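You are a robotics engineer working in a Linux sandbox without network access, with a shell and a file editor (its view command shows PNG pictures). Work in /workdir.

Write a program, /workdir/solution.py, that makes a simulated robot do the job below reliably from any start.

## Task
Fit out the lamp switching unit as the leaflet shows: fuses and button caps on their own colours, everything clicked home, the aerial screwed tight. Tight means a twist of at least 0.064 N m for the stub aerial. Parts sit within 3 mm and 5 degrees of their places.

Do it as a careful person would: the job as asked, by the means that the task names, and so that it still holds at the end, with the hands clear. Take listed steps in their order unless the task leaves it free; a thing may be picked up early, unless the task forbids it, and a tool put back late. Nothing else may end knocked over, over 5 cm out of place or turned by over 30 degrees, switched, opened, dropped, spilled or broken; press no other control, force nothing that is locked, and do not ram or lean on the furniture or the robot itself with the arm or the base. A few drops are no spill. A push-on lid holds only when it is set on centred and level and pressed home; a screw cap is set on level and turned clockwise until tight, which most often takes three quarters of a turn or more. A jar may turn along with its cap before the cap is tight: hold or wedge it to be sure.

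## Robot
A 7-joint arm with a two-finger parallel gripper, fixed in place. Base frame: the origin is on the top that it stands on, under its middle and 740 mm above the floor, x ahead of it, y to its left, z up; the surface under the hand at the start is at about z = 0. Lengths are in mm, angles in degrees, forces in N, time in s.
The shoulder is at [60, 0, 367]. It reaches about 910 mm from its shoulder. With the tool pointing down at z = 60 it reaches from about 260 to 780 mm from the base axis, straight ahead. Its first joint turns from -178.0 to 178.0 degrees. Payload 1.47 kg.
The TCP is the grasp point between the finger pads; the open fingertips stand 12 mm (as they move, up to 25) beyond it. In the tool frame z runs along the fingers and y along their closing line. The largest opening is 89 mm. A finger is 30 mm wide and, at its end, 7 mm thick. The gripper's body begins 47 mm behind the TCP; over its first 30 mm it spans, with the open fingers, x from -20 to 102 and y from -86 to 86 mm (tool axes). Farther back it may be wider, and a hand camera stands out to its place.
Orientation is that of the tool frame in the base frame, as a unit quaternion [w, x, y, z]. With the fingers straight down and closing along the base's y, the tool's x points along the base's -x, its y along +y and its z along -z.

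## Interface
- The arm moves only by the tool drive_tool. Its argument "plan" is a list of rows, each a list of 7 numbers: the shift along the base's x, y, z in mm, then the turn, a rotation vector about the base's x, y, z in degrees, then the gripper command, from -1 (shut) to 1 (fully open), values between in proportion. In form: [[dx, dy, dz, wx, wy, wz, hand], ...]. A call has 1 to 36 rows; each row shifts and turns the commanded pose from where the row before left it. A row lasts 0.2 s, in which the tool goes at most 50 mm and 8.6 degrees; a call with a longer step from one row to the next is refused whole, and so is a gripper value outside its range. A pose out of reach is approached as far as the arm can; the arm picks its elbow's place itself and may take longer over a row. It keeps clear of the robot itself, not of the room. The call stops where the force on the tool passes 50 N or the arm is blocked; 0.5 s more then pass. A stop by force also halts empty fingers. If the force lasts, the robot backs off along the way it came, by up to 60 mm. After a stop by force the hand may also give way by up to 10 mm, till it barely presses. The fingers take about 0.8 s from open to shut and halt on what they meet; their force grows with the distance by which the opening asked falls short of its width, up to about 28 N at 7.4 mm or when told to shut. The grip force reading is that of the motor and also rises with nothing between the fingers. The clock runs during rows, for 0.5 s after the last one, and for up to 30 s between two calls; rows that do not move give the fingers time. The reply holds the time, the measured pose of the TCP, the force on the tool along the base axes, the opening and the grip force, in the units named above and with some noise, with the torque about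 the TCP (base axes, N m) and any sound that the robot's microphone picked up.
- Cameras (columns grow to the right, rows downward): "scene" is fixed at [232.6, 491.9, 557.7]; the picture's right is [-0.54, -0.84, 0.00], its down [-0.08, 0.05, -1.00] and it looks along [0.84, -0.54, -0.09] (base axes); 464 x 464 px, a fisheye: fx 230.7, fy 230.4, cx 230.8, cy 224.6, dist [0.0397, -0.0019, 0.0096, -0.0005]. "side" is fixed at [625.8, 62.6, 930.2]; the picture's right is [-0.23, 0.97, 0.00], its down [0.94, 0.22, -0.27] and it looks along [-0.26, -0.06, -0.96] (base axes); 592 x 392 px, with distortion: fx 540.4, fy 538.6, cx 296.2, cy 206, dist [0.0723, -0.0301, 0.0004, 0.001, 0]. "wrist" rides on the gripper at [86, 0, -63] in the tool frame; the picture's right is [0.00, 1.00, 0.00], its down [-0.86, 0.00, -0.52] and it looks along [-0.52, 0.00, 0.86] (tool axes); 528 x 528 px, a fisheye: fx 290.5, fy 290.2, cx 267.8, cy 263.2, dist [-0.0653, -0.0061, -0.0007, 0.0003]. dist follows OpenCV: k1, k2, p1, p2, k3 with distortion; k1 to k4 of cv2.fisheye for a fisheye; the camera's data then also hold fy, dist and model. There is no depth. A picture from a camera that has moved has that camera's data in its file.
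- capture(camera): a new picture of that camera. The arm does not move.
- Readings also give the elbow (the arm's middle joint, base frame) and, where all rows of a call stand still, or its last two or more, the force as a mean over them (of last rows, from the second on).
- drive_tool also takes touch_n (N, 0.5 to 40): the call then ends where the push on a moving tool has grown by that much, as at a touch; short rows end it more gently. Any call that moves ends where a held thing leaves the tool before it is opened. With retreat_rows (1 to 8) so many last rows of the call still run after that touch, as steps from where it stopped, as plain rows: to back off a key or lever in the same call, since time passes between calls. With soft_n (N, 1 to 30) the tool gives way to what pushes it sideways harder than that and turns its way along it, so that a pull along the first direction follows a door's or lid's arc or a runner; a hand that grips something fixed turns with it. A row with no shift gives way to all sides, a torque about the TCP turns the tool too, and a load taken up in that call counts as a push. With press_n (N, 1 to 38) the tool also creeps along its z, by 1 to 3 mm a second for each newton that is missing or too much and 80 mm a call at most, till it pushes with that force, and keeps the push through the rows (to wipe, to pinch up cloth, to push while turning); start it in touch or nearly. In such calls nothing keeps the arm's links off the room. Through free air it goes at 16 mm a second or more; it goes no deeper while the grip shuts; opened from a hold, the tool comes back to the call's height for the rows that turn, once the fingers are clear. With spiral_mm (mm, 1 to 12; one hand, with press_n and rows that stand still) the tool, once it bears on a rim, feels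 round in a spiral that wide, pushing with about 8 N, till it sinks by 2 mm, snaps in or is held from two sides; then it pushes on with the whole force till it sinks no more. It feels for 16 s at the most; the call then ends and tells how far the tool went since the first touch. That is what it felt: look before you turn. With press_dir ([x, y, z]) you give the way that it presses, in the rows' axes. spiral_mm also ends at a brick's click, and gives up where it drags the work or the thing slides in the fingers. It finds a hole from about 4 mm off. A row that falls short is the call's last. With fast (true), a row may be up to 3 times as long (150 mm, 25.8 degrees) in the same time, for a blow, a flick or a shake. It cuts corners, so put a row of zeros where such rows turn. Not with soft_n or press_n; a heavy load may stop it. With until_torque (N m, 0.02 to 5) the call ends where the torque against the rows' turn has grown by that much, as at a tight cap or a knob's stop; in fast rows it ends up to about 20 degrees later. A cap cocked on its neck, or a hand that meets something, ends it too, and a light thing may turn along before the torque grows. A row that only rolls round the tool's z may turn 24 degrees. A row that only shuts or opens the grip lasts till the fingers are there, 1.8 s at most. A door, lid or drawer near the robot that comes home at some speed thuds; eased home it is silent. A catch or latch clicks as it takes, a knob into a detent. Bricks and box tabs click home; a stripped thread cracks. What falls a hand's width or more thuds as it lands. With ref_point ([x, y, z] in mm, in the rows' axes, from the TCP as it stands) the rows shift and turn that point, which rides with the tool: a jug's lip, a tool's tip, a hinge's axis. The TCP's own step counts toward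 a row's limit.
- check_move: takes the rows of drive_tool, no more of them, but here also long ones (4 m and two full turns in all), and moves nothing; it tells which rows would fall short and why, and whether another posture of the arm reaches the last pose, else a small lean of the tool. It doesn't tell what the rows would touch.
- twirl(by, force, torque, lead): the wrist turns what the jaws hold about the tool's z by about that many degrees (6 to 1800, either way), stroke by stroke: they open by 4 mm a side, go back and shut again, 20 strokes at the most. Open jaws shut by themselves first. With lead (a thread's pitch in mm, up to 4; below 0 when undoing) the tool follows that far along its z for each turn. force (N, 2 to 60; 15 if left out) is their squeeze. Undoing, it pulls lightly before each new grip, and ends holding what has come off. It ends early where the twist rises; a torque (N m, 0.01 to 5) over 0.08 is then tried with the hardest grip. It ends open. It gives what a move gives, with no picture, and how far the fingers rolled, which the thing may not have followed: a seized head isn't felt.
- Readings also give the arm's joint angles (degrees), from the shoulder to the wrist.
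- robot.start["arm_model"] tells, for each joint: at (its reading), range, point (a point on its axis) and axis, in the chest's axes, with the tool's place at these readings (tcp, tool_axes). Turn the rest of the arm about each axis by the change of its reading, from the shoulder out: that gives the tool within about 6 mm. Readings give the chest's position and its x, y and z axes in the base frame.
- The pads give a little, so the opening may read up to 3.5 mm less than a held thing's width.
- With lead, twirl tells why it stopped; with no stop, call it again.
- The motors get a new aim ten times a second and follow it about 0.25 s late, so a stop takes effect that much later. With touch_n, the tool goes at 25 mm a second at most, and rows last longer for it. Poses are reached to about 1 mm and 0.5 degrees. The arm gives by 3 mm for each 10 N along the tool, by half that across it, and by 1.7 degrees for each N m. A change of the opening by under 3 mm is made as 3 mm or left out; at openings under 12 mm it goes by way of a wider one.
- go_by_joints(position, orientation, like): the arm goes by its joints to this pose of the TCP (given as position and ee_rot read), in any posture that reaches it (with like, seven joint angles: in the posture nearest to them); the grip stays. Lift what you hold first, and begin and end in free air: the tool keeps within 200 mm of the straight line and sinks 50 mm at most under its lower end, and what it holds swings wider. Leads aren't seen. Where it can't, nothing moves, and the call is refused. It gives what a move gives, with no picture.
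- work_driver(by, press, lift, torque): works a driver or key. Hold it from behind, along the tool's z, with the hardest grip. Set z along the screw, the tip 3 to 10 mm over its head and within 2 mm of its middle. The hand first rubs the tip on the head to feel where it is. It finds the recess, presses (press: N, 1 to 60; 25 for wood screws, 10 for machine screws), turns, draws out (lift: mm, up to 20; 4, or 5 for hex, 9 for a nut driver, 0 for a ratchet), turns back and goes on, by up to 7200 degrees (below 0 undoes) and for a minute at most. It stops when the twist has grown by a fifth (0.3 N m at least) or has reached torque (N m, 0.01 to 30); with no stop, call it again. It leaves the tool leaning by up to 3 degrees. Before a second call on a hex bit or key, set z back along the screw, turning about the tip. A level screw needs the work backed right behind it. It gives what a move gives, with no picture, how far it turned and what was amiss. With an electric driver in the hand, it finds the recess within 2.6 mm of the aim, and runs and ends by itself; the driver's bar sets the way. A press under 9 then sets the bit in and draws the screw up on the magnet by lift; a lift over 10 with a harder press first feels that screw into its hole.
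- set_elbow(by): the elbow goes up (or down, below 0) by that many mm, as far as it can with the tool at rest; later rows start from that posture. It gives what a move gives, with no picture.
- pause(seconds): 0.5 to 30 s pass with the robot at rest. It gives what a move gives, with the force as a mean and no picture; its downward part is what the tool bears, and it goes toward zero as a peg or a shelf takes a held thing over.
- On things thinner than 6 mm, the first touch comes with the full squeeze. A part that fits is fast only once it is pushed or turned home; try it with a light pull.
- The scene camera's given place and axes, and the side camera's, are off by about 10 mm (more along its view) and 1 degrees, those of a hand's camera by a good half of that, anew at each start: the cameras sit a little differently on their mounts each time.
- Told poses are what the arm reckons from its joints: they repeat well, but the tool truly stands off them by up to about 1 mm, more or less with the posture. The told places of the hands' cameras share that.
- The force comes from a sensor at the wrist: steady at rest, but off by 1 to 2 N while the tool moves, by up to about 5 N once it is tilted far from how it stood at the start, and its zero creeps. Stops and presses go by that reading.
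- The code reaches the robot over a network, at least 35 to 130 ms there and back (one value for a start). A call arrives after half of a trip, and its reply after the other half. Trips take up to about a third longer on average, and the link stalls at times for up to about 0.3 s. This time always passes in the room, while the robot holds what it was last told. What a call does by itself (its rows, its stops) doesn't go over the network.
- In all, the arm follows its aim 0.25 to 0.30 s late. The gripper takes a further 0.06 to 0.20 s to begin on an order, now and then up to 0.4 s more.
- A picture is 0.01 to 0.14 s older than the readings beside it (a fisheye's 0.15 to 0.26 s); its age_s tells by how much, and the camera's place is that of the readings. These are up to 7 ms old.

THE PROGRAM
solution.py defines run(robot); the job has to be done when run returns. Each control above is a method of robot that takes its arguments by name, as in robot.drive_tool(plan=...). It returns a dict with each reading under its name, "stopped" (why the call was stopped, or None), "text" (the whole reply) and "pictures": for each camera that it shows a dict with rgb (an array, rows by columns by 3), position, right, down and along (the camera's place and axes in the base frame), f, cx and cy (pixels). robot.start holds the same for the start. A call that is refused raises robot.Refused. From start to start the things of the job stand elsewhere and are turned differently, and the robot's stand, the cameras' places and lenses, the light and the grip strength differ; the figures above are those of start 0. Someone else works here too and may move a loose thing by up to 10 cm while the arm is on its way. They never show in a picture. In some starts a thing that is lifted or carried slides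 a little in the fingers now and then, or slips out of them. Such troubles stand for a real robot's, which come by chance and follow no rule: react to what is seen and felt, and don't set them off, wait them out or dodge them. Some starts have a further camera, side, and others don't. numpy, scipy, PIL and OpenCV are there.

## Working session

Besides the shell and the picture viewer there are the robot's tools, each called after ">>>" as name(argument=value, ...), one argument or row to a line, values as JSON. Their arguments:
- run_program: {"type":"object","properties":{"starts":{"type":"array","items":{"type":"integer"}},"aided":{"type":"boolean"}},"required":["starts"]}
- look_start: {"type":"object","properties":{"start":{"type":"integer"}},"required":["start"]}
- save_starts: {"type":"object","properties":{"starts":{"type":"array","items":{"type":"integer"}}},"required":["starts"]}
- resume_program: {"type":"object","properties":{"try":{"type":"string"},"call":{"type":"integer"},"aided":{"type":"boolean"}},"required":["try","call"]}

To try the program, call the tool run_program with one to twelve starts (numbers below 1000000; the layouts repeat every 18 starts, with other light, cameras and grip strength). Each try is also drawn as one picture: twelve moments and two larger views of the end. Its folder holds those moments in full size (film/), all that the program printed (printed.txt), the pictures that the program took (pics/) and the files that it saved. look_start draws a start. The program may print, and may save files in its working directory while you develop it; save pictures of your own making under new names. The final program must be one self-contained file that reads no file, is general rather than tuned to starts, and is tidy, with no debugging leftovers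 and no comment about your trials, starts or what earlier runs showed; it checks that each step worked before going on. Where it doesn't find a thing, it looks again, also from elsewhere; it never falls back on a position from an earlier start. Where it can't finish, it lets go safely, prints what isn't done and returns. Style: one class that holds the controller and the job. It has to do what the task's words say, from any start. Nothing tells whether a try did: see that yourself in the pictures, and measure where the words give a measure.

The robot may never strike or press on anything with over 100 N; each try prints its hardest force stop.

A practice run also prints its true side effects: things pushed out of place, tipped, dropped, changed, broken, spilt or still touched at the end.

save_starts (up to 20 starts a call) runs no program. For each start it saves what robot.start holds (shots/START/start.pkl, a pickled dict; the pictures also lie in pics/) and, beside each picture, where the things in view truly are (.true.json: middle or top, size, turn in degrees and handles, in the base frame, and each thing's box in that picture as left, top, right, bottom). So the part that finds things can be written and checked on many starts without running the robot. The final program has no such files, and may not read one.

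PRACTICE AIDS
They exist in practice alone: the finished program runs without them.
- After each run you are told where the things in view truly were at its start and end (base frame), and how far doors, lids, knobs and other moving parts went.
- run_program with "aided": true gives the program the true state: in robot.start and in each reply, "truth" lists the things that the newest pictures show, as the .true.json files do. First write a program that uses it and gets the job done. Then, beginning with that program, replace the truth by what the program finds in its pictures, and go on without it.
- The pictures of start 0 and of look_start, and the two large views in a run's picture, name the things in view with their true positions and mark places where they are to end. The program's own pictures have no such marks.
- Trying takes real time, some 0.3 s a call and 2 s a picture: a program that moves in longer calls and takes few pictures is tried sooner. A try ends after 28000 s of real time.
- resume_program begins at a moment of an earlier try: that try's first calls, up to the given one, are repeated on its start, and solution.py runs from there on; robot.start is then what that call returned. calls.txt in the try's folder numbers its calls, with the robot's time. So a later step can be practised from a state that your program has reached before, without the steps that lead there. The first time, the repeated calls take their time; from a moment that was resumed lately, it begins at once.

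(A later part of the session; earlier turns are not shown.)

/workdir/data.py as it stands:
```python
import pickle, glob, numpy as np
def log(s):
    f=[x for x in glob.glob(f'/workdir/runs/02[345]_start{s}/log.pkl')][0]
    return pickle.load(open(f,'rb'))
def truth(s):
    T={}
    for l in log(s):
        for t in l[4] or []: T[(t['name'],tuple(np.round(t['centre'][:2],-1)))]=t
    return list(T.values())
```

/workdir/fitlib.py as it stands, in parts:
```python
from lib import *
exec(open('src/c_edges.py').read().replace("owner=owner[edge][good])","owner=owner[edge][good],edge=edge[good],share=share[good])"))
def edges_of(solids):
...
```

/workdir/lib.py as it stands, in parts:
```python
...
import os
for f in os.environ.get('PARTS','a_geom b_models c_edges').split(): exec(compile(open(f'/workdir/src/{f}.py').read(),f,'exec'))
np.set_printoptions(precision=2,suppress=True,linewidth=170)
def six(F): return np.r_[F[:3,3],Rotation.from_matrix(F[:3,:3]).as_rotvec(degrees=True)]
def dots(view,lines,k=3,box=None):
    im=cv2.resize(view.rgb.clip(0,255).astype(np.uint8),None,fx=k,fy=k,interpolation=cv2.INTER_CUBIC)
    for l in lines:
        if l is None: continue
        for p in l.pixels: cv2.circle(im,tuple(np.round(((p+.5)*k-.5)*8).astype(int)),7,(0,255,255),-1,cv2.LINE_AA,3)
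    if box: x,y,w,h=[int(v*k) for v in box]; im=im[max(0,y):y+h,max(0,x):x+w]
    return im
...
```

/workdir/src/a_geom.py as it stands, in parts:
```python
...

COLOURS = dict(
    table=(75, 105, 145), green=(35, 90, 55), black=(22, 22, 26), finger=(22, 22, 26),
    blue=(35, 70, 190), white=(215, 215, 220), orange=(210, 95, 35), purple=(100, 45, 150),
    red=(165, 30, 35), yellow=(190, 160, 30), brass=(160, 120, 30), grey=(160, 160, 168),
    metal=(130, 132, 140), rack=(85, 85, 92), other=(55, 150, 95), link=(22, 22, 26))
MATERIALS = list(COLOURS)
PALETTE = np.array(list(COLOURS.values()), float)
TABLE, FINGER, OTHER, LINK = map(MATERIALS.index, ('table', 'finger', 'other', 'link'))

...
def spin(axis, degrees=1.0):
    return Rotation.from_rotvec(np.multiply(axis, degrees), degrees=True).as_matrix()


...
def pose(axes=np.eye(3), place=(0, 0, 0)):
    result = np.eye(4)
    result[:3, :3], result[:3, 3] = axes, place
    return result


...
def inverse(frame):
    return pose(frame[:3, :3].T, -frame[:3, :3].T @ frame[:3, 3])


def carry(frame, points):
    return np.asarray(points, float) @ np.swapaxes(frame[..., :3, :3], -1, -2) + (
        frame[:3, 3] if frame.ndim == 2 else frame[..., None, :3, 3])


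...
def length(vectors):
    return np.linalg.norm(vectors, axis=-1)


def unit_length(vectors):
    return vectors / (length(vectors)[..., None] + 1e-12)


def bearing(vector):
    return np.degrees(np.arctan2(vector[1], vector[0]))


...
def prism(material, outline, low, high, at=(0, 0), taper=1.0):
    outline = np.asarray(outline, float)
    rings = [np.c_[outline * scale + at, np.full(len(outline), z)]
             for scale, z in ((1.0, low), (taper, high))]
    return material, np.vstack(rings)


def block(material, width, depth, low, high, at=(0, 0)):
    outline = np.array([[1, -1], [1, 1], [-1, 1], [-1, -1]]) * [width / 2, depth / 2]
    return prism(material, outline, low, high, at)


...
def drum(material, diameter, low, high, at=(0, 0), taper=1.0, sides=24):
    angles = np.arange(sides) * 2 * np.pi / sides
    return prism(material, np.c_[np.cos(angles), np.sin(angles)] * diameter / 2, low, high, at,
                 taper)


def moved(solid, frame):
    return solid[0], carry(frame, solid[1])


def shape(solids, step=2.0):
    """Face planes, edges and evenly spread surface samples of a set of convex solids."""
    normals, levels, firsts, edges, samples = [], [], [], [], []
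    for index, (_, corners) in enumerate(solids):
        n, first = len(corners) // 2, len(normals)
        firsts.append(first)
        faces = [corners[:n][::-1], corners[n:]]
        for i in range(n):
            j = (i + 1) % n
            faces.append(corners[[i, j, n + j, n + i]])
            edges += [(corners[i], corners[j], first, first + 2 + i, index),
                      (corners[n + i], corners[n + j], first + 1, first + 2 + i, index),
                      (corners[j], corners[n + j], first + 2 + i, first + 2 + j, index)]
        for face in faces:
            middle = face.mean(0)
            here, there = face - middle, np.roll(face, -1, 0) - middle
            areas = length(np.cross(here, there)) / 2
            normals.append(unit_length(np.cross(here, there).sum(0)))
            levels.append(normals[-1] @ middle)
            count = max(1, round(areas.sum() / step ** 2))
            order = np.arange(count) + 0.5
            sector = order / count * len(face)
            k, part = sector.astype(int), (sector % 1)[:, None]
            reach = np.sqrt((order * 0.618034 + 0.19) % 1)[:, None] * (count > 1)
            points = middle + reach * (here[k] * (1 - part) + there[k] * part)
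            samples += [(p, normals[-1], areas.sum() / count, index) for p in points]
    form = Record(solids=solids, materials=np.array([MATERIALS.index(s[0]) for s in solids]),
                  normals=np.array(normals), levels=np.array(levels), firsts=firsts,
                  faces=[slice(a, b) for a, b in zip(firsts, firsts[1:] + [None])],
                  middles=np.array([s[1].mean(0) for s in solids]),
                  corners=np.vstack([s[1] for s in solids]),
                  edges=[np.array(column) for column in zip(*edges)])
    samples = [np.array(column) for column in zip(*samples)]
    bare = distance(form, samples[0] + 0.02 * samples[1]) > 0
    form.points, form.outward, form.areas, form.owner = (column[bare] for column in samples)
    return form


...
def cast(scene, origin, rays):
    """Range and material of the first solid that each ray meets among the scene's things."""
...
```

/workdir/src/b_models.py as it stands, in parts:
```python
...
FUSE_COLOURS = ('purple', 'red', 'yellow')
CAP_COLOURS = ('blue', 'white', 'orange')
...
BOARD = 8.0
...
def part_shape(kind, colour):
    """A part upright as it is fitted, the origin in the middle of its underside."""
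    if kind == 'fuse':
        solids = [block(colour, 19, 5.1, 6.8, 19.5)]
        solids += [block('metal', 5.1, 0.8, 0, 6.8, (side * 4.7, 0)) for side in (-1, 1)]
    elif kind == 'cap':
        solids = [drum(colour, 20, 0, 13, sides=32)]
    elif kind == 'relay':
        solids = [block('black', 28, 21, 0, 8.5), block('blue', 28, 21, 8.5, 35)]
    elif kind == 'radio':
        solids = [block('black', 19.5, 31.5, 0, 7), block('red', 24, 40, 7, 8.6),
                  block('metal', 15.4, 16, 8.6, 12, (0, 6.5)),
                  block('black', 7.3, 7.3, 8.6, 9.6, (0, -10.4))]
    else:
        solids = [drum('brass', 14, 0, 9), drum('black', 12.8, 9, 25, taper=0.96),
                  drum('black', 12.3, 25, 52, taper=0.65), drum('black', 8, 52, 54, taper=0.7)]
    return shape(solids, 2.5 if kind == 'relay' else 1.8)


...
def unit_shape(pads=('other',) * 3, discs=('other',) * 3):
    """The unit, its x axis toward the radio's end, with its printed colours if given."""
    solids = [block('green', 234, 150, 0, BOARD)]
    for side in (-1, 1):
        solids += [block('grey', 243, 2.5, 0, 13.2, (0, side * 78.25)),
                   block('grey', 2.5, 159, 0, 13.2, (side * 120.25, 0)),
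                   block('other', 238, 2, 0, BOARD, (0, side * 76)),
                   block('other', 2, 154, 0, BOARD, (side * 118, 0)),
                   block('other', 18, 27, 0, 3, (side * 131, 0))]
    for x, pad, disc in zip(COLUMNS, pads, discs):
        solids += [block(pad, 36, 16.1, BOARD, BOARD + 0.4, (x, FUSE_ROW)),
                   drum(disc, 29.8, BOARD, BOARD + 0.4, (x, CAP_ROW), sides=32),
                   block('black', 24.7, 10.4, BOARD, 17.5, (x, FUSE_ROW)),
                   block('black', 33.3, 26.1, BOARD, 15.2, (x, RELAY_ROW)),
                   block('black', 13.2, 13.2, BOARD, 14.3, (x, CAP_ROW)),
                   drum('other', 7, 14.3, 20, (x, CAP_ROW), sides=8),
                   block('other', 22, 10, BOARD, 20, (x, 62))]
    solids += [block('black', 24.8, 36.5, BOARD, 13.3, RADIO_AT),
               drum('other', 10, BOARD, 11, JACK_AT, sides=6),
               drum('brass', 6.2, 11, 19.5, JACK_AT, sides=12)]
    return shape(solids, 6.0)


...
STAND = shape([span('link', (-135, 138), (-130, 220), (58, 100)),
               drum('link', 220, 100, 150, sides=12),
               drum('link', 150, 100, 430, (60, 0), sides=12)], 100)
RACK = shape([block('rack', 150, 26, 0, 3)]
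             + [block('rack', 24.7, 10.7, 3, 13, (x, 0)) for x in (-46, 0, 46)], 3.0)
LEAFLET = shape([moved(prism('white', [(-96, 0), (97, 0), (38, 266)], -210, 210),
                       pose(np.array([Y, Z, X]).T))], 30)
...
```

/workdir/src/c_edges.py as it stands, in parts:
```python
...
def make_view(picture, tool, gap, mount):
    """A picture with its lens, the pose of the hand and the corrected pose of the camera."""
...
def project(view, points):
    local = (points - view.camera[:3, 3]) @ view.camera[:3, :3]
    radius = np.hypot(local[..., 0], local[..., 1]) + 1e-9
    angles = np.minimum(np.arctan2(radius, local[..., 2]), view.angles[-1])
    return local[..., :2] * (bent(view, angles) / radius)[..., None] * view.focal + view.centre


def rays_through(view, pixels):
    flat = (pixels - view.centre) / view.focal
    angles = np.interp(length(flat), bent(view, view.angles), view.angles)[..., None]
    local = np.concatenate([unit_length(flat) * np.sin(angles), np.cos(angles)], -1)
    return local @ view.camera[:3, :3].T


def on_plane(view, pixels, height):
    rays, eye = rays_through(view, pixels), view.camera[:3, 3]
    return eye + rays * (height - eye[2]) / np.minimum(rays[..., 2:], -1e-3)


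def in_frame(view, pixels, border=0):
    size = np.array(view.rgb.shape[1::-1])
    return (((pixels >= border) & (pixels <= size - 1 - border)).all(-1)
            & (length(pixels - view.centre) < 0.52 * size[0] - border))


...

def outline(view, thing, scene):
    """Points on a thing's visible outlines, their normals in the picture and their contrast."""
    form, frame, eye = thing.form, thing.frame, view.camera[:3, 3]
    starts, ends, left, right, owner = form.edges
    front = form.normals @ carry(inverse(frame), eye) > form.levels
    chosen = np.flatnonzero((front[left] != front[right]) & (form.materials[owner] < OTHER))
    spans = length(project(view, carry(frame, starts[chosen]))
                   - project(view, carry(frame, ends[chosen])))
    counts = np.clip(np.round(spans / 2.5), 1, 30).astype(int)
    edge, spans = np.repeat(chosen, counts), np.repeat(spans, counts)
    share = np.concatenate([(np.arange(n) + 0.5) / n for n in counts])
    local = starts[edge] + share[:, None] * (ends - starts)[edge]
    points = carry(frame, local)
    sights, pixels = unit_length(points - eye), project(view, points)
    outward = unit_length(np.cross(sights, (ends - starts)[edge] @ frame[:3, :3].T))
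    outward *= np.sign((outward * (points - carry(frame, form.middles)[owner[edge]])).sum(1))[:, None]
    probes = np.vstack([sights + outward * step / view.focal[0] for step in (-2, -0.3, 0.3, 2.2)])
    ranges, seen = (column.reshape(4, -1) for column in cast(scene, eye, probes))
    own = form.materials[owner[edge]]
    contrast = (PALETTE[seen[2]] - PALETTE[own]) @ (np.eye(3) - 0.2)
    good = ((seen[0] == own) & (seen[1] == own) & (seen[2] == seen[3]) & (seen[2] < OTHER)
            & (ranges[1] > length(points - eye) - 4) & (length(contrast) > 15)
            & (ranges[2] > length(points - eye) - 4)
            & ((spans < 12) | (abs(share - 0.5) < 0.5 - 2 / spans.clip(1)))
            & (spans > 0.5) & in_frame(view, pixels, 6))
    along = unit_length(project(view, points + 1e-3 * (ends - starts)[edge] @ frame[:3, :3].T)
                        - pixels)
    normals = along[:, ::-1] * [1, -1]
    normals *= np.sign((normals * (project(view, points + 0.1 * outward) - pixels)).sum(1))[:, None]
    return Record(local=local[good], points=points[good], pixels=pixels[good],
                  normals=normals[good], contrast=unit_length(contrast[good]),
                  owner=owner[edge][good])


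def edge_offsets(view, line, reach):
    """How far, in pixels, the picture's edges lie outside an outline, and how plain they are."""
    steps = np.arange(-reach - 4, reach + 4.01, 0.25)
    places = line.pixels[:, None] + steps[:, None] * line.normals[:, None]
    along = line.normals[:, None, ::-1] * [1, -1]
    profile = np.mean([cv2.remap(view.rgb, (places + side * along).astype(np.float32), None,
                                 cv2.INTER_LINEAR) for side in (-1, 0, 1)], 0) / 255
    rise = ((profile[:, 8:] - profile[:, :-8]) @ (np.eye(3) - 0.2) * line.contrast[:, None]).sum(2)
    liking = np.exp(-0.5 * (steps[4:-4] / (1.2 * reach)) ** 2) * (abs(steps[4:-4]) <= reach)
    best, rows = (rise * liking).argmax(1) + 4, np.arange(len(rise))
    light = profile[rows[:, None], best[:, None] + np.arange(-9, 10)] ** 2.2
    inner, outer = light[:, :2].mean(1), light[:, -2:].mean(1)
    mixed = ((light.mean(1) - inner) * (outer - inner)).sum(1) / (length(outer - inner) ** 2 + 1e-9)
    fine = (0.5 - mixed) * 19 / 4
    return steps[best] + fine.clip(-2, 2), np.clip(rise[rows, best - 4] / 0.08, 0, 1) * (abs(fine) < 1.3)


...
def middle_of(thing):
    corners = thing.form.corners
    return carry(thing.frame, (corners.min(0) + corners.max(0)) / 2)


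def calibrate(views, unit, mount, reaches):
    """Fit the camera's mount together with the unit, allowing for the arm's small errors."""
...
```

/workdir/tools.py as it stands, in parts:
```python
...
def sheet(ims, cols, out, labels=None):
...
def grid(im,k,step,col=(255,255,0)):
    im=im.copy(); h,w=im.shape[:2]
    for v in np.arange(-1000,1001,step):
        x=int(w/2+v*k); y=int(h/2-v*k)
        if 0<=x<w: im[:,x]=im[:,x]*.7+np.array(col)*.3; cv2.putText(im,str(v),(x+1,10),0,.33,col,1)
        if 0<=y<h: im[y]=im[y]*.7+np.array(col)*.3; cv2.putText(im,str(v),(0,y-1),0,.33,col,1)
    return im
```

View /workdir/tmp/a.png

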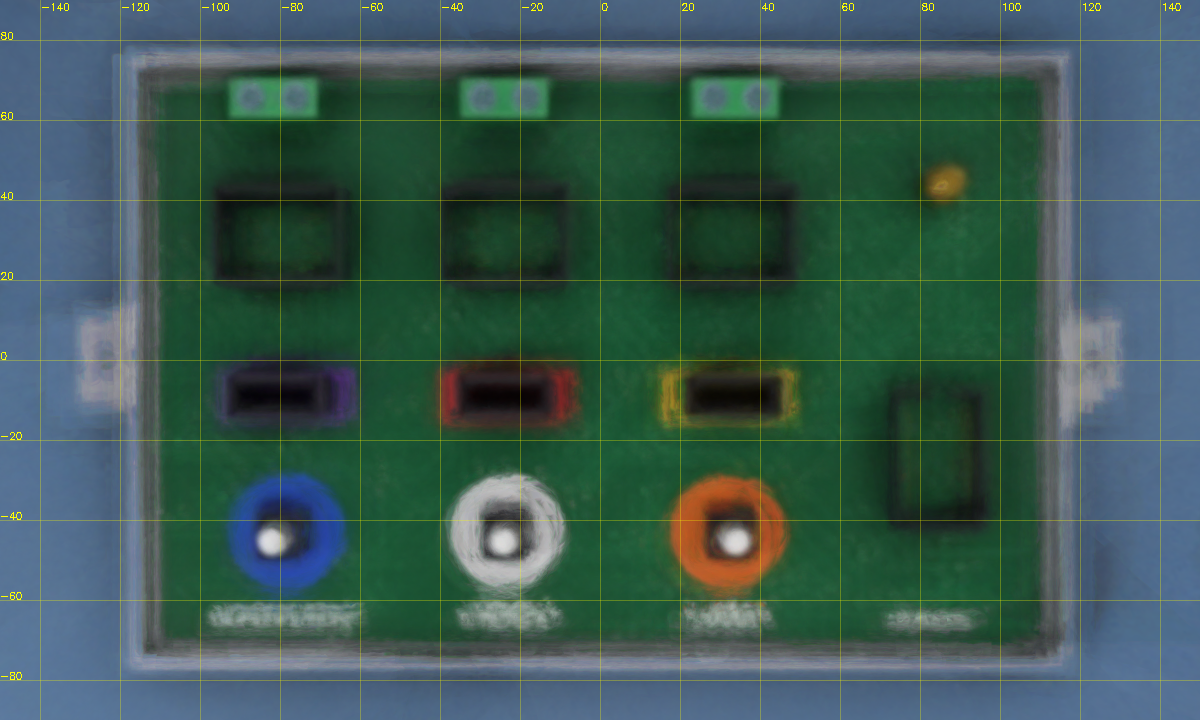

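```bash
cd /workdir && python - <<'EOF'
s=open('src/a_geom.py').read()
a=s.index('COLOURS = dict('); b=s.index('MATERIALS = list')
s=s[:a]+'''# Per material: its usual colour; the ends of the stretch of chroma (red less green, blue less
# the two) that it covers from washed out to full; the scatter across it; its range of log light.
LOOKS = dict(
    table=((80, 107, 141), (-0.066, 0.12), (-0.088, 0.158), 0.014, (-1.4, 0.5)),
    green=((35, 90, 55), (-0.07, 0), (-0.38, -0.025), 0.025, (-1.8, 0.4)),
    black=((24, 24, 28), (0, 0), (-0.025, 0.085), 0.028, (-4, -0.75)),
    finger=((28, 29, 33), (0, 0), (-0.025, 0.085), 0.028, (-4, -0.75)),
    blue=((35, 75, 185), (-0.075, 0.23), (-0.15, 0.52), 0.028, (-1.8, 0.6)),
    white=((205, 205, 210), (0, 0), (-0.022, 0.055), 0.018, (-0.15, 1.5)),
    orange=((200, 95, 40), (0.12, -0.115), (0.39, -0.39), 0.028, (-1.6, 0.6)),
    purple=((115, 55, 165), (0.045, 0.095), (0.2, 0.34), 0.025, (-1.8, 0.7)),
    red=((180, 35, 42), (0.11, -0.045), (0.68, -0.31), 0.025, (-1.8, 0.7)),
    yellow=((205, 180, 45), (0.02, -0.12), (0.078, -0.46), 0.02, (-1.2, 0.9)),
    brass=((160, 125, 45), (0.03, -0.1), (0.135, -0.43), 0.028, (-1.8, 0.7)),
    grey=((150, 150, 156), (0, 0), (-0.025, 0.055), 0.018, (-0.9, 1.5)),
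    metal=((140, 140, 146), (0, 0), (-0.02, 0.05), 0.025, (-0.5, 1.5)),
    rack=((85, 85, 92), (0, 0), (-0.025, 0.06), 0.018, (-2.5, 0.6)))
'''+s[b:]
s=s.replace("MATERIALS = list(COLOURS)\nPALETTE = np.array(list(COLOURS.values()), float)\nTABLE, FINGER, OTHER, LINK = map(MATERIALS.index, ('table', 'finger', 'other', 'link'))",
"MATERIALS = list(LOOKS) + ['other']\nPALETTE = np.array([look[0] for look in LOOKS.values()] + [(0, 0, 0)], float)\nTABLE, FINGER, OTHER = map(MATERIALS.index, ('table', 'finger', 'other'))")
s=s.replace("normals, levels, firsts, edges, samples = [], [], [], [], []","normals, centres, firsts, edges, samples = [], [], [], [], []")
s=s.replace("            levels.append(normals[-1] @ middle)\n","            centres.append(middle)\n")
s=s.replace("normals=np.array(normals), levels=np.array(levels), firsts=firsts,","normals=np.array(normals), centres=np.array(centres), firsts=firsts,\n                  levels=np.sum(np.multiply(normals, centres), 1),")
s=s.replace("                  middles=np.array([s[1].mean(0) for s in solids]),\n","")
open('src/a_geom.py','w').write(s)
s=open('src/b_models.py').read()
s=s.replace("'link'","'other'").replace("(x, 62))]","(x, 65.5)),\n                   block('other', 50, 9, BOARD, BOARD + 0.1, (x, -67.5))]")
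s=s.replace("moved(prism('white', [(-96","moved(prism('other', [(-96")
s=s.replace('''RACK = shape([block('rack', 150, 26, 0, 3)]
             + [block('rack', 24.7, 10.7, 3, 13, (x, 0)) for x in (-46, 0, 46)], 3.0)
''','')
s=s.replace('''    else:
        solids = [drum('brass', 14''','''    elif kind == 'rack':
        solids = [block('rack', 150, 26, 0, 3)]
        solids += [block('rack', 24.7, 10.7, 3, 13, (x, 0)) for x in (-46, 0, 46)]
    else:
        solids = [drum('brass', 14''').replace("2.5 if kind == 'relay' else 1.8","dict(relay=3, radio=2.5, rack=4).get(kind, 1.8)")
open('src/b_models.py','w').write(s)
s=open('src/c_edges.py').read()
a=s.index('def outline'); b=s.index('def edge_offsets')
s=s[:a]+'''def outline(view, thing, scene):
    """Points on a thing's visible edges, their normals in the picture and their contrast."""
    form, frame, eye = thing.form, thing.frame, view.camera[:3, 3]
    starts, ends, left, right, owner = form.edges
    front = form.normals @ carry(inverse(frame), eye) > form.levels
    shade = 0.5 + 0.5 * (form.normals @ frame[2, :3]).clip(0)
    crease = front[left] & front[right] & (abs(shade[left] - shade[right]) > 0.3)
    chosen = np.flatnonzero(((front[left] != front[right]) | crease)
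                            & (form.materials[owner] != OTHER))
    starts, ends = carry(frame, starts), carry(frame, ends)
    spans = length(project(view, starts[chosen]) - project(view, ends[chosen]))
    counts = np.clip(np.round(spans / 2.5), 1, 30).astype(int)
    edge, spans = np.repeat(chosen, counts), np.repeat(spans, counts)
    share = np.concatenate([(np.arange(n) + 0.5) / n for n in counts])
    runs, crease, own = (ends - starts)[edge], crease[edge], form.materials[owner[edge]]
    inner, outer = np.where(front[left], [left, right], [right, left])[:, edge]
    points = starts[edge] + share[:, None] * runs
    sights, ranges, pixels = unit_length(points - eye), length(points - eye), project(view, points)

    outward = unit_length(np.cross(sights, runs))
    widths = [((points - carry(frame, form.centres[face])) * outward).sum(1) / ranges * view.focal[0]
              for face in (inner, outer)]
    outward *= np.sign(widths[0])[:, None]
    probes = np.vstack([sights + outward * step / view.focal[0] for step in (-2, -0.3, 0.3, 2.2)])
    met, seen = (column.reshape(4, -1) for column in cast(scene, eye, probes))
    contrast = (PALETTE[seen[2]] * np.where(crease, shade[outer], 0.8)[:, None]
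                - PALETTE[own] * shade[inner, None]) @ (np.eye(3) - 0.2)
    good = ((seen[0] == own) & (seen[1] == own) & (seen[2] == seen[3]) & (seen[2] != OTHER)
            & (met[1:3].min(0) > ranges - 4) & (length(contrast) > 18)
            & ((seen[2] == own) == crease) & (~crease | (np.abs(widths).min(0) > 1.5))
            & ((spans < 12) | (abs(share - 0.5) < 0.5 - 2 / spans.clip(1)))
            & (spans > 0.5) & in_frame(view, pixels, 6))
    normals = unit_length(project(view, points + 1e-3 * runs) - pixels)[:, ::-1] * [1, -1]
    normals *= np.sign((normals * (project(view, points + outward / 10) - pixels)).sum(1))[:, None]
    return Record(points=points[good], pixels=pixels[good], normals=normals[good],
                  contrast=unit_length(contrast[good]), owner=owner[edge][good])


'''+s[b:]
open('src/c_edges.py','w').write(s)
EOF
cat > src/d_find.py <<'EOF'


# ---------------------------------------------------------------- finding things by colour

KINDS = ([('fuse', colour) for colour in FUSE_COLOURS] + [('cap', colour) for colour in CAP_COLOURS]
         + [('relay', 'blue'), ('radio', 'red'), ('aerial', 'brass'), ('rack', 'rack')])
RESTS = dict(fuse=[spin(X, 90), spin(Y, 90), spin(X, 180)],
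             cap=[np.eye(3), spin(X, 90), spin(X, 180)],
             relay=[spin(X, 90), np.eye(3), spin(Y, 90), spin(X, 180)],
             radio=[np.eye(3), spin(X, 180), spin(Y, 75), spin(Y, -75)],
             aerial=[spin(X, 94), np.eye(3)], rack=[np.eye(3)])


def chroma_of(rgb):
    total = rgb.sum(-1) + 15
    return ((rgb[..., 0] - rgb[..., 1]) / total,
            (rgb[..., 2] - (rgb[..., 0] + rgb[..., 1]) / 2) / total, total)


def colour_balance(pictures):
    """Gains that give the bench top, the commonest bluish colour in view, its usual hue."""
    rgb = np.vstack([cv2.blur(np.asarray(p, np.float32), (3, 3))[::3, ::3].reshape(-1, 3)
                     for p in pictures])
    chroma, usual = np.stack(chroma_of(rgb)[:2], 1), chroma_of(PALETTE[TABLE])[:2]
    cells, index, counts = np.unique(np.round(chroma / 0.015), axis=0, return_inverse=True,
                                     return_counts=True)
    peak = np.argmax(counts * np.exp(-0.5 * (length(cells * 0.015 - usual) / 0.05) ** 2))
    near = length(chroma - chroma[index.ravel() == peak].mean(0)) < 0.025
    gains = PALETTE[TABLE] / np.median(rgb[near], 0)
    return (gains / gains.mean()).astype(np.float32)


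def read_colours(view, balance):
    """Balance a view and work out how well each pixel suits each material."""
    view.rgb *= balance
    red, blue, total = chroma_of(cv2.GaussianBlur(view.rgb, (0, 0), 0.7))
    misses = []
    for _, (a, b), (c, d), scatter, _ in LOOKS.values():
        share = (((red - a) * (c - a) + (blue - b) * (d - b)) / ((c - a) ** 2 + (d - b) ** 2)).clip(0, 1)
        misses.append(((red - a - share * (c - a)) ** 2 + (blue - b - share * (d - b)) ** 2)
                      / scatter ** 2)
    bench = total[misses[TABLE] < 2]
    level = float(np.median(bench)) if len(bench) > 3000 else 343.0
    view.rgb *= 343 / level
    light = np.log(total / level)
    view.suits = np.array([np.exp(-0.5 * (miss + ((light - light.clip(*look[4])) / 0.2) ** 2))
                           for miss, look in zip(misses, LOOKS.values())], np.float16)
    height, width = total.shape
    view.grid = np.dstack(np.meshgrid(np.arange(width), np.arange(height))).astype(float)
    view.floor = np.asarray(view.suits[TABLE], np.float32)


def forget(view, hiding):
    """Start explaining a view afresh, knowing only what hides the bench."""
    view.rays = rays_through(view, view.grid[::2, ::2].reshape(-1, 2) + 0.5)
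    view.open = in_frame(view, view.grid, 2)
    view.open[int(view.centre[1] + 0.53 * view.focal[1]):] = False
    view.ground = view.floor.copy()
    explain(view, [view.hand, Record(form=STAND, frame=np.eye(4))] + hiding)


def explain(view, things):
    """Take the pixels that known things account for out of the search for new ones."""
    seen = cast(things, view.camera[:3, 3], view.rays)[1].reshape(view.grid[::2, ::2, 0].shape)
    for material in set(np.unique(seen)) - {TABLE}:
        covered = cv2.resize(cv2.dilate((seen == material).astype(np.uint8), np.ones((3, 3))),
                             view.open.shape[::-1], interpolation=cv2.INTER_NEAREST) > 0
        if material in (FINGER, OTHER):
            view.open &= ~covered
        else:
            view.ground[covered] = np.maximum(view.ground[covered], view.suits[material][covered])


def pixels_of(view, points):
    """Row and column of the pixels that show the points, and whether the view is open there."""
    pixels = project(view, points)
    columns, rows = np.moveaxis(np.round(pixels).astype(int), -1, 0)
    where = rows.clip(0, view.open.shape[0] - 1), columns.clip(0, view.open.shape[1] - 1)
    return where, view.open[where] & in_frame(view, pixels)


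def likeness(views, form, frames, thinning=1):
    """For each frame: the pixels' net vote for the shape lying so, their count, the share seen."""
    keep = np.flatnonzero(form.materials[form.owner] != OTHER)[::thinning]
    points, materials = carry(frames, form.points[keep]), form.materials[form.owner[keep]]
    outward = form.outward[keep] @ frames[:, :3, :3].swapaxes(1, 2)
    votes, count, whole = np.zeros((3, len(frames)))
    for view in views:
        sights = view.camera[:3, 3] - points
        sizes = ((outward * sights).sum(-1).clip(0) / length(sights) ** 3
                 * form.areas[keep] * thinning * view.focal.prod())
        where, shown = pixels_of(view, points)
        odds = view.suits[(materials,) + where] - np.maximum(view.ground[where], 0.25)
        votes += (sizes * shown * odds).sum(1)
        count += (sizes * shown).sum(1)
        whole += sizes.sum(1)
    return votes, count + 1e-6, count / (whole + 1e-6)


def climb(score, frame, pivot, spread, rounds=4, axes=np.eye(3)):
    """Improve a frame by trying ever smaller shifts and turns along the given axes."""
    random = np.random.default_rng(0)
    for scale in 0.55 ** np.arange(rounds):
        steps = random.normal(size=(50, 6)) * spread * scale
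        steps[0] = 0
        about = pose(axes, carry(frame, pivot))
        moves = np.tile(np.eye(4), (len(steps), 1, 1))
        moves[:, :3, :3], moves[:, :3, 3] = spin(steps[:, 3:]), steps[:, :3]
        frames = about @ moves @ inverse(about) @ frame
        scores = score(frames)
        frame = frames[scores.argmax()]
    return scores.max(), frame


def blobs(view, colour, least, most):
    """Pixels at the middles of unexplained patches of a colour, within a range of sizes in mm2."""
    mask = (view.suits[MATERIALS.index(colour)] - view.ground > 0.35) & view.open
    _, _, stats, middles = cv2.connectedComponentsWithStats(mask.astype(np.uint8))
    places, eye = on_plane(view, middles[1:], 5), view.camera[:3, 3]
    areas = stats[1:, 4] * length(places - eye) ** 2 / view.focal.prod()
    return middles[1:][(areas > least) & (areas < most) & (stats[1:, 4] > 7)
                       & (length(places - eye) < 800) & (length(places) < 1000)]


def surround(views, place, radius):
    """The share of a ring round a place that is bench top or otherwise accounted for."""
    ring = place + radius * spin(Z * np.arange(0, 360, 10)[:, None])[:, :, 0]
    looks = [(view,) + pixels_of(view, ring) for view in views]
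    return (sum(((view.ground[where] > 0.25) & shown).sum() for view, where, shown in looks)
            / max(8 * len(views), sum(shown.sum() for _, _, shown in looks)))


def views_of(views, place, most=3):
    showing = [view for view in views if pixels_of(view, place)[1]]
    return sorted(showing, key=lambda view: length(view.camera[:3, 3] - place))[:most]


def resting(form, axes, support=0.0):
    """The frame of a shape that lies turned so on a level support, its origin over zero."""
    return pose(axes, Z * (support - (form.corners @ axes[2]).min()))


def lay(views, pixel, kind, colour, supports):
    """The best way for a part to lie so that its colour shows at a pixel of the first view."""
    form = part_shape(kind, colour)
    own = form.materials[form.owner] == MATERIALS.index(colour)
    heart = np.average(form.points[own], 0, form.areas[own])
    yaws = pose_stack(spin(Z * np.arange(0, 360, 15)[:, None]))
    found = []
    for (rank, axes), support in itertools.product(enumerate(RESTS[kind]), supports):
        frames = yaws @ resting(form, axes, support)
        hearts = carry(frames, heart[None])[:, 0]
        frames[:, :3, 3] += on_plane(views[0], pixel, hearts[0, 2]) - hearts
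        first = frames[likeness(views, form, frames, 2)[0].argmax()]
        votes, frame = climb(lambda tried: likeness(views, form, tried, 2)[0], first, heart,
                             [2.5, 2.5, 0, 0, 0, 7], 3)
        found.append((votes - 0.08 * abs(votes) * (rank > 0), frame))
    votes, frame = max(found, key=lambda entry: entry[0])
    return Record(kind=kind, colour=colour, form=form, frame=frame, votes=votes, views=views)


def pose_stack(axes):
    frames = np.tile(np.eye(4), (len(axes), 1, 1))
    frames[:, :3, :3] = axes
    return frames


def find_parts(views, kinds, supports, wanted=lambda place: True):
    """Parts in unexplained patches; where readings compete for a patch, the best one gets it."""
    guesses = []
    for kind, colour in kinds:
        sizes, radius = ((500, 6000), 90) if kind == 'rack' else ((20, 1800), 42)
        seeds = [(view, pixel, on_plane(view, pixel, 7)) for view in views
                 for pixel in blobs(view, colour, *sizes)]
        done = []
        for view, pixel, place in sorted(seeds, key=lambda s: length(s[0].camera[:3, 3] - s[2])):
            if any(length(place - other) < 18 for other in done) or not wanted(place):
                continue
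            showing = [view] + [other for other in views_of(views, place) if other is not view][:2]
            if surround(showing, place, radius) > 0.6:
                done.append(place)
                guesses.append(lay(showing, pixel, kind, colour, supports(place)))
    found = []
    for guess in sorted(guesses, key=lambda guess: -guess.votes):
        votes, count, _ = likeness(guess.views, guess.form, guess.frame[None])
        guess.match = votes[0] / count[0]
        if guess.match > 0.15 and votes[0] > max(10, 0.5 * guess.votes):
            found.append(guess)
            for view in views:
                explain(view, [guess])
    return found


def find_unit(views):
    """The frame at which the unit best suits the large green patches, and how well."""
    form = unit_shape(FUSE_COLOURS, CAP_COLOURS)
    yaws = pose_stack(spin(Z * np.arange(0, 360, 12)[:, None]))
    shifts = [(x, y, 0) for x in range(-60, 61, 20) for y in range(-60, 61, 20)]
    places = [on_plane(view, pixel, BOARD) for view in views
              for pixel in blobs(view, 'green', 4000, 50000)]
    best, done = (0.0, None), []
    for place in places:
        if any(length(place - other) < 50 for other in done):
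            continue
        done.append(place)
        showing = views_of(views, place)
        frames = np.vstack([pose(place=place * [1, 1, 0] + shift) @ yaws for shift in shifts])
        for first in frames[np.argsort(-likeness(showing, form, frames, 13)[0])[:3]]:
            for axes in (np.eye(3), spin(Z, 180)):
                _, frame = climb(lambda tried: likeness(showing, form, tried, 3)[0],
                                 first @ pose(axes), 0 * Z, [8, 8, 0, 0, 0, 4])
                votes, count, seen = likeness(showing, form, frame[None])
                match = votes[0] / count[0] * min(1, seen[0] / 0.5)
                best = max(best, (match, frame), key=lambda entry: entry[0])
    return best


def find_leaflet(views):
    """The frame at which the leaflet's white margin best shows against its surroundings."""
    foot, top = np.array([0, -96, 0.0]), np.array([0, 38, 266.0])
    slope = unit_length(top - foot)
    margin = [(foot + X * x, slope) for x in np.linspace(-195, 195, 14)]
    margin += [(foot + X * x + slope * up, -np.sign(x) * X)
               for x in (-210, 210) for up in np.linspace(10, 230, 9)]
    probes = np.array([[point + inward * step for point, inward in margin] for step in (6, -12)])
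    paper = [cv2.blur(view.suits[MATERIALS.index('grey')].astype(np.float32), (3, 3))
             for view in views]

    def score(frames):
        total, parts = 0, np.repeat(np.eye(3), [14, 9, 9], 0)
        for view, white in zip(views, paper):
            (inner, shown), (outer, also) = (pixels_of(view, carry(frames, p)) for p in probes)
            facing_eye = ((view.camera[:3, 3] - frames[:, :3, 3] - frames[:, :3, :3] @ foot)
                          * (frames[:, :3, :3] @ np.cross(X, slope))).sum(1) > 20
            votes = white[inner] * (0.3 + view.floor[outer]) - 2 * view.floor[inner] - 0.3
            total = total + (votes * shown * also * facing_eye[:, None]) @ parts
        return total.sum(1) + 2 * total.min(1)

    frames = []
    for view in views:
        bench = cv2.morphologyEx((view.floor > 0.3).astype(np.uint8), cv2.MORPH_OPEN, np.ones((5, 5)))
        for contour in cv2.findContours(bench, cv2.RETR_LIST, cv2.CHAIN_APPROX_NONE)[0]:
            if len(contour) > 150:
                rim = on_plane(view, contour[::5, 0].astype(float), 0)
                for place, run in zip(rim, np.roll(rim, 4, 0) - np.roll(rim, -4, 0)):
                    frames += [pose(spin(Z, bearing(side * run)), place) @ pose(place=-foot)
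                               for side in (-1, 1) if 200 < length(place) < 1100]
    if not frames:
        return 0.0, None
    firsts = np.array(frames)[np.argsort(-score(np.array(frames)))[:6]]
    return max((climb(score, first, foot, [12, 12, 0, 0, 0, 3], 5) for first in firsts),
               key=lambda entry: entry[0])
EOF
sed -i "s/a_geom b_models c_edges'/a_geom b_models c_edges d_find'/" lib.py
cat > t9.py <<'EOF'
from lib import *
import time
C=pickle.load(open('tmp/cal3.pkl','rb'))
for s in map(int,sys.argv[1:]):
    L=[l for l in log(s) if l[0] in('start','outer','inner')]; M,U,P=C[s]; t0=time.time()
    bal=colour_balance([l[1]['rgb'] for l in L]); V=[make_view(l[1],l[3],l[2],np.eye(4)) for l in L]
    for v in V: read_colours(v,bal); forget(v,[])
    t1=time.time(); m,F=find_unit(V); t2=time.time(); sc,LF=find_leaflet(V); t3=time.time()
    lf=[t for t in truth(s) if t['name']=='leaflet'][0]
    unit=Record(form=unit_shape(FUSE_COLOURS,CAP_COLOURS),frame=F); e0=six(inverse(U)@F)[[0,1,5]]
    M2=calibrate([v for v in V if in_frame(v,project(v,F[:3,3]))],unit,np.eye(4),(12,8,5,3,2,2))
    for v in V: v.camera=v.told@M2; forget(v,[Record(form=LEAFLET,frame=LF),unit])
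    t4=time.time(); found=find_parts(V,KINDS,lambda p:[0]); t5=time.time()
    print(s,'unit',round(m,2),e0,'leaf',round(sc),six(inverse(pose(spin(Z,lf['yaw']),lf['centre'][:2]+[0]))@LF)[[0,1,5]].round(),'mount',six(inverse(M)@M2),'t',np.diff([t0,t1,t2,t3,t4,t5]).round(1))
    o=[];used=[]
    for k,c,F in P:
        p=Record(form=part_shape(k,c),frame=F); f=[g for g in found if (g.kind,g.colour)==(k,c) and length(middle_of(g)-middle_of(p))<12]
        if not f: o.append(f'MISS {k} {c} {F[:2,3].round()}'); continue
        g=f[0]; used.append(id(g)); an=np.degrees(np.arccos(np.clip(g.frame[:3,2]@F[:3,2],-1,1))); o.append(f'{k[:3]} {g.match:.2f}'+(f' ANG{an:.0f}' if an>20 else '')+(f' D{length(middle_of(g)-middle_of(p)):.0f}' if length(middle_of(g)-middle_of(p))>4 else ''))
    print('   ',' | '.join(o),'EXTRA',[(g.kind,g.colour,round(float(g.match),2),g.frame[:2,3].round().tolist()) for g in found if id(g) not in used])
EOF
export OMP_NUM_THREADS=1 OPENBLAS_NUM_THREADS=1; (python t9.py 0 1 2 3 4 5 6 7 8 > tmp/o1 2>&1 & python t9.py 9 10 11 12 13 14 15 16 17 > tmp/o2 2>&1; wait); cat tmp/o1 tmp/o2
```

```text
0 unit 0.38 [ 1.3  -2.5   0.02] leaf 133 [-1. -1.  2.] mount [ 0.57 -0.14  0.14 -0.04 -0.02 -0.07] t [2.4 4.1 0.7 0.8 2.7]
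    rel 0.35 ANG90 D8 | rel 0.42 | rel 0.38 | fus 0.38 | fus 0.41 | fus 0.42 | cap 0.62 | cap 0.63 | cap 0.50 | rad 0.20 | aer 0.41 EXTRA [('rack', 'rack', 0.56, [660.0, -262.0]), ('fuse', 'red', 0.33, [304.0, -161.0]), ('fuse', 'purple', 0.28, [265.0, -202.0]), ('cap', 'white', 0.62, [306.0, -65.0])]
1 unit 0.42 [ 2.71 -3.11  0.38] leaf 124 [ 1. -2.  1.] mount [-0.31  0.13 -0.73 -0.05  0.06 -0.08] t [2.4 3.4 0.8 1.  3.7]
    rel 0.41 | rel 0.44 | rel 0.31 | fus 0.31 | fus 0.36 ANG176 D6 | fus 0.48 | cap 0.67 | cap 0.69 | cap 0.38 | rad 0.18 | aer 0.28 D4 EXTRA [('rack', 'rack', 0.49, [799.0, 83.0]), ('rack', 'rack', 0.34, [4.0, -92.0]), ('rack', 'rack', 0.22, [-138.0, -168.0])]
2 unit 0.43 [-0.21 -0.9   0.33] leaf 146 [-5.  2.  0.] mount [ 0.16 -2.34  1.26 -0.45  0.04 -0.06] t [2.1 3.6 0.7 0.8 3.5]
    rel 0.46 | rel 0.38 | rel 0.25 | fus 0.35 | fus 0.39 | fus 0.46 D4 | cap 0.64 | cap 0.68 | cap 0.47 | rad 0.23 | aer 0.35 EXTRA [('rack', 'rack', 0.52, [656.0, -400.0]), ('rack', 'rack', 0.35, [2.0, -92.0]), ('fuse', 'red', 0.31, [360.0, -243.0]), ('fuse', 'purple', 0.32, [399.0, -197.0]), ('cap', 'white', 0.64, [505.0, -59.0])]
3 unit 0.31 [ 3.67 -3.38 -0.13] leaf 41 [-487.  319.   -2.] mount [ 0.55 -0.44 -0.45 -0.15 -0.09 -0.01] t [1.4 1.3 0.3 0.5 2.7]
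    rel 0.25 | rel 0.23 | rel 0.40 | MISS fuse purple [ 697. -509.] | fus 0.23 ANG179 | fus 0.36 | cap 0.59 | cap 0.69 | cap 0.52 | MISS radio red [ 488. -589.] | aer 0.24 EXTRA [('rack', 'rack', 0.38, [2.0, -92.0]), ('cap', 'white', 0.62, [609.0, 234.0]), ('cap', 'white', 0.47, [580.0, -397.0]), ('fuse', 'red', 0.26, [489.0, -578.0])]
4 unit 0.43 [ 3.71 -1.83 -0.36] leaf 117 [-1.  1.  1.] mount [-0.17  0.17  0.64 -0.17  0.13 -0.12] t [2.1 3.8 0.7 0.7 3.3]
    rel 0.41 | rel 0.47 | rel 0.48 | fus 0.23 D7 | fus 0.43 | fus 0.42 | cap 0.56 | cap 0.61 | cap 0.46 | MISS radio red [ 562. -592.] | aer 0.41 EXTRA [('rack', 'rack', 0.54, [587.0, -400.0]), ('rack', 'rack', 0.4, [27.0, -88.0]), ('fuse', 'red', 0.41, [571.0, -601.0]), ('cap', 'white', 0.58, [889.0, -375.0]), ('fuse', 'purple', 0.33, [317.0, -260.0]), ('fuse', 'red', 0.24, [286.0, -291.0])]
5 unit 0.41 [ 2.38 -2.58  0.61] leaf 94 [2. 3. 0.] mount [-1.35 -1.85  0.48 -0.27  0.19 -0.1 ] t [2.1 3.  0.7 0.8 3.3]
    rel 0.42 | rel 0.42 | rel 0.34 | fus 0.34 | fus 0.40 | fus 0.57 | cap 0.71 | cap 0.67 | cap 0.37 | rad 0.29 | aer 0.34 EXTRA [('rack', 'rack', 0.54, [231.0, -651.0]), ('rack', 'rack', 0.49, [4.0, -88.0]), ('rack', 'rack', 0.24, [472.0, -860.0]), ('rack', 'rack', 0.18, [92.0, -3.0])]
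6 unit 0.4 [-4.99 -4.29 -0.54] leaf 66 [ 6. 10. -1.] mount [-1.37 -0.68  0.34 -0.13  0.2  -0.18] t [2.1 4.5 0.6 0.8 3.7]
    rel 0.42 | rel 0.37 | rel 0.42 | MISS fuse purple [ 515. -613.] | MISS fuse red [ 798. -299.] | fus 0.56 | cap 0.72 | cap 0.73 | cap 0.45 | MISS radio red [ 650. -331.] | aer 0.26 EXTRA [('rack', 'rack', 0.49, [695.0, -436.0]), ('rack', 'rack', 0.46, [524.0, -39.0]), ('rack', 'rack', 0.35, [7.0, -89.0]), ('fuse', 'red', 0.5, [660.0, -334.0]), ('rack', 'rack', 0.15, [92.0, -3.0]), ('cap', 'white', 0.58, [706.0, -219.0]), ('cap', 'white', 0.46, [731.0, -244.0]), ('cap', 'white', 0.51, [753.0, -263.0]), ('cap', 'white', 0.16, [572.0, 136.0])]
7 unit 0.38 [ 1.65 -0.78 -0.83] leaf 90 [ 0. -0.  0.] mount [ 0.49  0.22 -0.77 -0.08  0.03 -0.09] t [2.2 1.7 0.6 0.7 2.9]
    MISS relay blue [ 330. -269.] | rel 0.30 | rel 0.38 | fus 0.22 ANG90 D9 | fus 0.35 D6 | fus 0.46 | cap 0.73 | cap 0.66 | cap 0.45 | rad 0.21 | aer 0.33 EXTRA [('rack', 'rack', 0.54, [692.0, -438.0]), ('rack', 'rack', 0.37, [-0.0, -88.0]), ('cap', 'blue', 0.21, [307.0, -277.0]), ('fuse', 'red', 0.21, [429.0, -359.0]), ('fuse', 'purple', 0.21, [388.0, -399.0]), ('cap', 'white', 0.7, [535.0, -59.0])]
8 unit 0.43 [ 3.47 -0.4   0.23] leaf 118 [ 1. -1. -0.] mount [ 0.98 -0.1  -0.15 -0.09 -0.06 -0.05] t [2.9 5.4 1.  1.1 4.8]
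    rel 0.41 | rel 0.24 | rel 0.41 | fus 0.32 | fus 0.41 | fus 0.32 | cap 0.72 | cap 0.70 | cap 0.44 | rad 0.20 | aer 0.30 EXTRA [('rack', 'rack', 0.54, [623.0, -439.0]), ('rack', 'rack', 0.63, [779.0, -116.0]), ('rack', 'rack', 0.39, [3.0, -89.0]), ('fuse', 'red', 0.16, [405.0, -261.0]), ('fuse', 'purple', 0.16, [366.0, -219.0])]
9 unit 0.39 [ 2.03  4.57 -0.21] leaf 52 [ 4.  4. -0.] mount [-0.98 -2.78 -0.8  -0.38  0.1  -0.08] t [2.3 2.7 0.6 0.7 3.3]
    rel 0.43 | rel 0.38 | rel 0.20 | fus 0.25 | fus 0.38 D10 | fus 0.46 ANG22 | cap 0.68 | cap 0.69 | cap 0.44 | MISS radio red [ 576. -551.] | aer 0.30 D4 EXTRA [('rack', 'rack', 0.47, [730.0, -399.0]), ('rack', 'rack', 0.41, [3.0, -93.0]), ('fuse', 'red', 0.54, [586.0, -557.0]), ('cap', 'white', 0.63, [600.0, 21.0]), ('cap', 'white', 0.71, [628.0, -55.0]), ('cap', 'white', 0.55, [608.0, -34.0])]
10 unit 0.41 [ 3.24 -1.63 -0.53] leaf 124 [-2.  4.  0.] mount [ 0.25 -0.94  0.73 -0.26  0.01  0.  ] t [2.5 5.1 0.6 0.8 3.1]
    rel 0.40 | rel 0.44 | rel 0.41 | fus 0.34 | fus 0.27 | fus 0.42 | cap 0.62 | cap 0.71 | cap 0.45 | MISS radio red [ 557. -469.] | aer 0.35 EXTRA [('rack', 'rack', 0.43, [652.0, -326.0]), ('rack', 'rack', 0.43, [-0.0, -90.0]), ('fuse', 'red', 0.43, [556.0, -475.0]), ('cap', 'white', 0.65, [487.0, 58.0]), ('cap', 'white', 0.63, [607.0, -76.0]), ('cap', 'white', 0.49, [565.0, -6.0]), ('cap', 'white', 0.55, [541.0, 20.0])]
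11 unit 0.39 [ 4.65  5.67 -0.36] leaf 109 [-3.  6.  1.] mount [ 0.1  -1.88 -0.16 -0.3  -0.01 -0.02] t [2.1 5.1 0.7 0.9 3.5]
    rel 0.34 | rel 0.34 | rel 0.34 | fus 0.21 | fus 0.22 ANG22 | fus 0.58 | cap 0.71 | cap 0.70 | cap 0.52 | rad 0.18 | aer 0.38 EXTRA [('rack', 'rack', 0.53, [692.0, -296.0]), ('rack', 'rack', 0.58, [596.0, -6.0]), ('cap', 'white', 0.68, [516.0, 68.0]), ('fuse', 'red', 0.25, [360.0, -175.0]), ('cap', 'white', 0.25, [652.0, -65.0]), ('fuse', 'purple', 0.22, [316.0, -221.0]), ('cap', 'white', 0.47, [441.0, 138.0])]
12 unit 0.42 [ 0.96  0.37 -0.73] leaf 92 [ 2.  4. -1.] mount [-0.91  0.81 -0.24 -0.1   0.09 -0.23] t [2.2 5.8 0.7 0.8 3.6]
    rel 0.27 | rel 0.31 | rel 0.30 | fus 0.29 | fus 0.38 | fus 0.28 | cap 0.68 | cap 0.63 | cap 0.22 | rad 0.31 | aer 0.28 EXTRA [('rack', 'rack', 0.56, [556.0, -439.0]), ('rack', 'rack', 0.5, [3.0, -91.0]), ('rack', 'rack', 0.46, [894.0, -400.0]), ('rack', 'rack', 0.55, [412.0, -85.0]), ('cap', 'white', 0.58, [341.0, -11.0]), ('cap', 'white', 0.19, [497.0, -176.0]), ('cap', 'white', 0.31, [467.0, -149.0])]
13 unit 0.35 [-1.32  3.13 -0.67] leaf 33 [-442.  198.   14.] mount [-0.36  0.66  0.14 -0.05  0.09  0.04] t [2.2 3.3 0.7 0.7 4.4]
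    rel 0.48 | rel 0.36 | rel 0.50 | fus 0.22 ANG170 D5 | fus 0.23 ANG31 D10 | fus 0.47 | cap 0.47 | cap 0.64 | cap 0.46 | rad 0.22 | aer 0.27 D6 EXTRA [('rack', 'rack', 0.35, [553.0, -184.0]), ('rack', 'rack', 0.48, [589.0, -401.0]), ('rack', 'rack', 0.21, [-2.0, -95.0]), ('cap', 'white', 0.61, [895.0, -376.0]), ('fuse', 'red', 0.23, [291.0, -364.0])]
14 unit 0.39 [-1.63  5.53 -0.7 ] leaf 113 [ 0.  8. -2.] mount [ 0.52  0.06  0.84  0.   -0.03 -0.09] t [2.1 4.9 0.7 0.7 3.9]
    rel 0.33 | rel 0.36 | rel 0.24 ANG71 | fus 0.41 | fus 0.23 | fus 0.52 | cap 0.71 | cap 0.68 | cap 0.39 | rad 0.31 | aer 0.42 EXTRA [('rack', 'rack', 0.5, [236.0, -18.0]), ('rack', 'rack', 0.42, [592.0, 133.0]), ('rack', 'rack', 0.33, [0.0, -92.0]), ('cap', 'white', 0.66, [501.0, 28.0]), ('fuse', 'red', 0.16, [400.0, 215.0]), ('cap', 'white', 0.28, [440.0, -67.0]), ('cap', 'white', 0.42, [410.0, -110.0]), ('cap', 'white', 0.39, [96.0, 27.0])]
15 unit 0.35 [ 1.19 -0.13  0.06] leaf 112 [-2.  2.  2.] mount [-0.45 -0.77 -0.33 -0.16  0.17 -0.14] t [2.1 5.9 0.8 0.8 3.4]
    rel 0.44 | rel 0.37 | rel 0.38 | fus 0.29 ANG90 D9 | fus 0.33 | fus 0.47 | cap 0.52 | cap 0.58 | cap 0.47 | rad 0.20 | aer 0.23 EXTRA [('rack', 'rack', 0.55, [658.0, -331.0]), ('rack', 'rack', 0.31, [3.0, -92.0]), ('fuse', 'red', 0.23, [416.0, -217.0]), ('fuse', 'purple', 0.21, [430.0, -274.0]), ('cap', 'white', 0.66, [651.0, -97.0]), ('cap', 'white', 0.48, [637.0, -78.0]), ('cap', 'white', 0.45, [713.0, -188.0]), ('cap', 'white', 0.59, [689.0, -155.0])]
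16 unit 0.43 [-1.5   1.   -0.12] leaf 92 [-4.  4. -0.] mount [-0.56 -1.7  -1.41 -0.27  0.02 -0.11] t [2.1 1.7 0.7 0.8 4.1]
    rel 0.41 | rel 0.43 | rel 0.34 | MISS fuse purple [ 482. -546.] | fus 0.26 D6 | fus 0.42 | cap 0.52 | cap 0.67 | cap 0.42 | MISS radio red [ 520. -613.] | aer 0.26 EXTRA [('rack', 'rack', 0.5, [694.0, -433.0]), ('rack', 'rack', 0.38, [3.0, -93.0]), ('rack', 'rack', 0.62, [854.0, -109.0]), ('fuse', 'red', 0.28, [534.0, -610.0])]
17 unit 0.42 [ 8.05 -0.83  0.24] leaf 45 [-1. 19. -1.] mount [ 0.25 -1.54 -0.69 -0.27  0.02 -0.14] t [2.5 2.3 0.8 0.9 3.4]
    rel 0.38 | rel 0.35 | rel 0.47 | fus 0.21 ANG175 D6 | fus 0.29 | fus 0.47 | cap 0.69 | cap 0.59 | cap 0.52 | rad 0.29 | aer 0.21 EXTRA [('rack', 'rack', 0.53, [729.0, -329.0]), ('rack', 'rack', 0.21, [586.0, 22.0]), ('cap', 'white', 0.61, [14.0, -100.0]), ('fuse', 'red', 0.31, [467.0, -339.0]), ('fuse', 'purple', 0.23, [433.0, -388.0])]
```

```bash
cd /workdir && cat > t10.py <<'EOF'
from lib import *
C=pickle.load(open('tmp/cal3.pkl','rb')); ims=[]
for s,ii in ((13,(0,3,4,6)),(17,(0,3,4,6))):
    L=log(s); M=C[s][0]; lf=[t for t in truth(s) if t['name']=='leaflet'][0]; print(lf)
    leaf=pose(spin(Z,lf['yaw']),lf['centre'][:2]+[0])
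    for i in ii:
        l=L[i]; v=make_view(l[1],l[3],l[2],M); pts=np.vstack([np.linspace(a,b,30) for a,b in zip(*LEAFLET.edges[:2])])
        ims.append(dots(v,[Record(pixels=project(v,carry(leaf,pts)))],.75))
sheet(ims,4,'tmp/a.png')
EOF
python t10.py
```

```text
{'name': 'leaflet', 'centre': [524.0, 10.0, 133.0], 'size': [420.0, 193.0, 265.0], 'yaw': -59.0, 'tilt': 0, 'foot_top_z': [0.0, 265.0]}
{'name': 'leaflet', 'centre': [757.0, 15.0, 133.0], 'size': [420.0, 193.0, 265.0], 'yaw': -31.0, 'tilt': 0, 'foot_top_z': [0.0, 265.0]}
```

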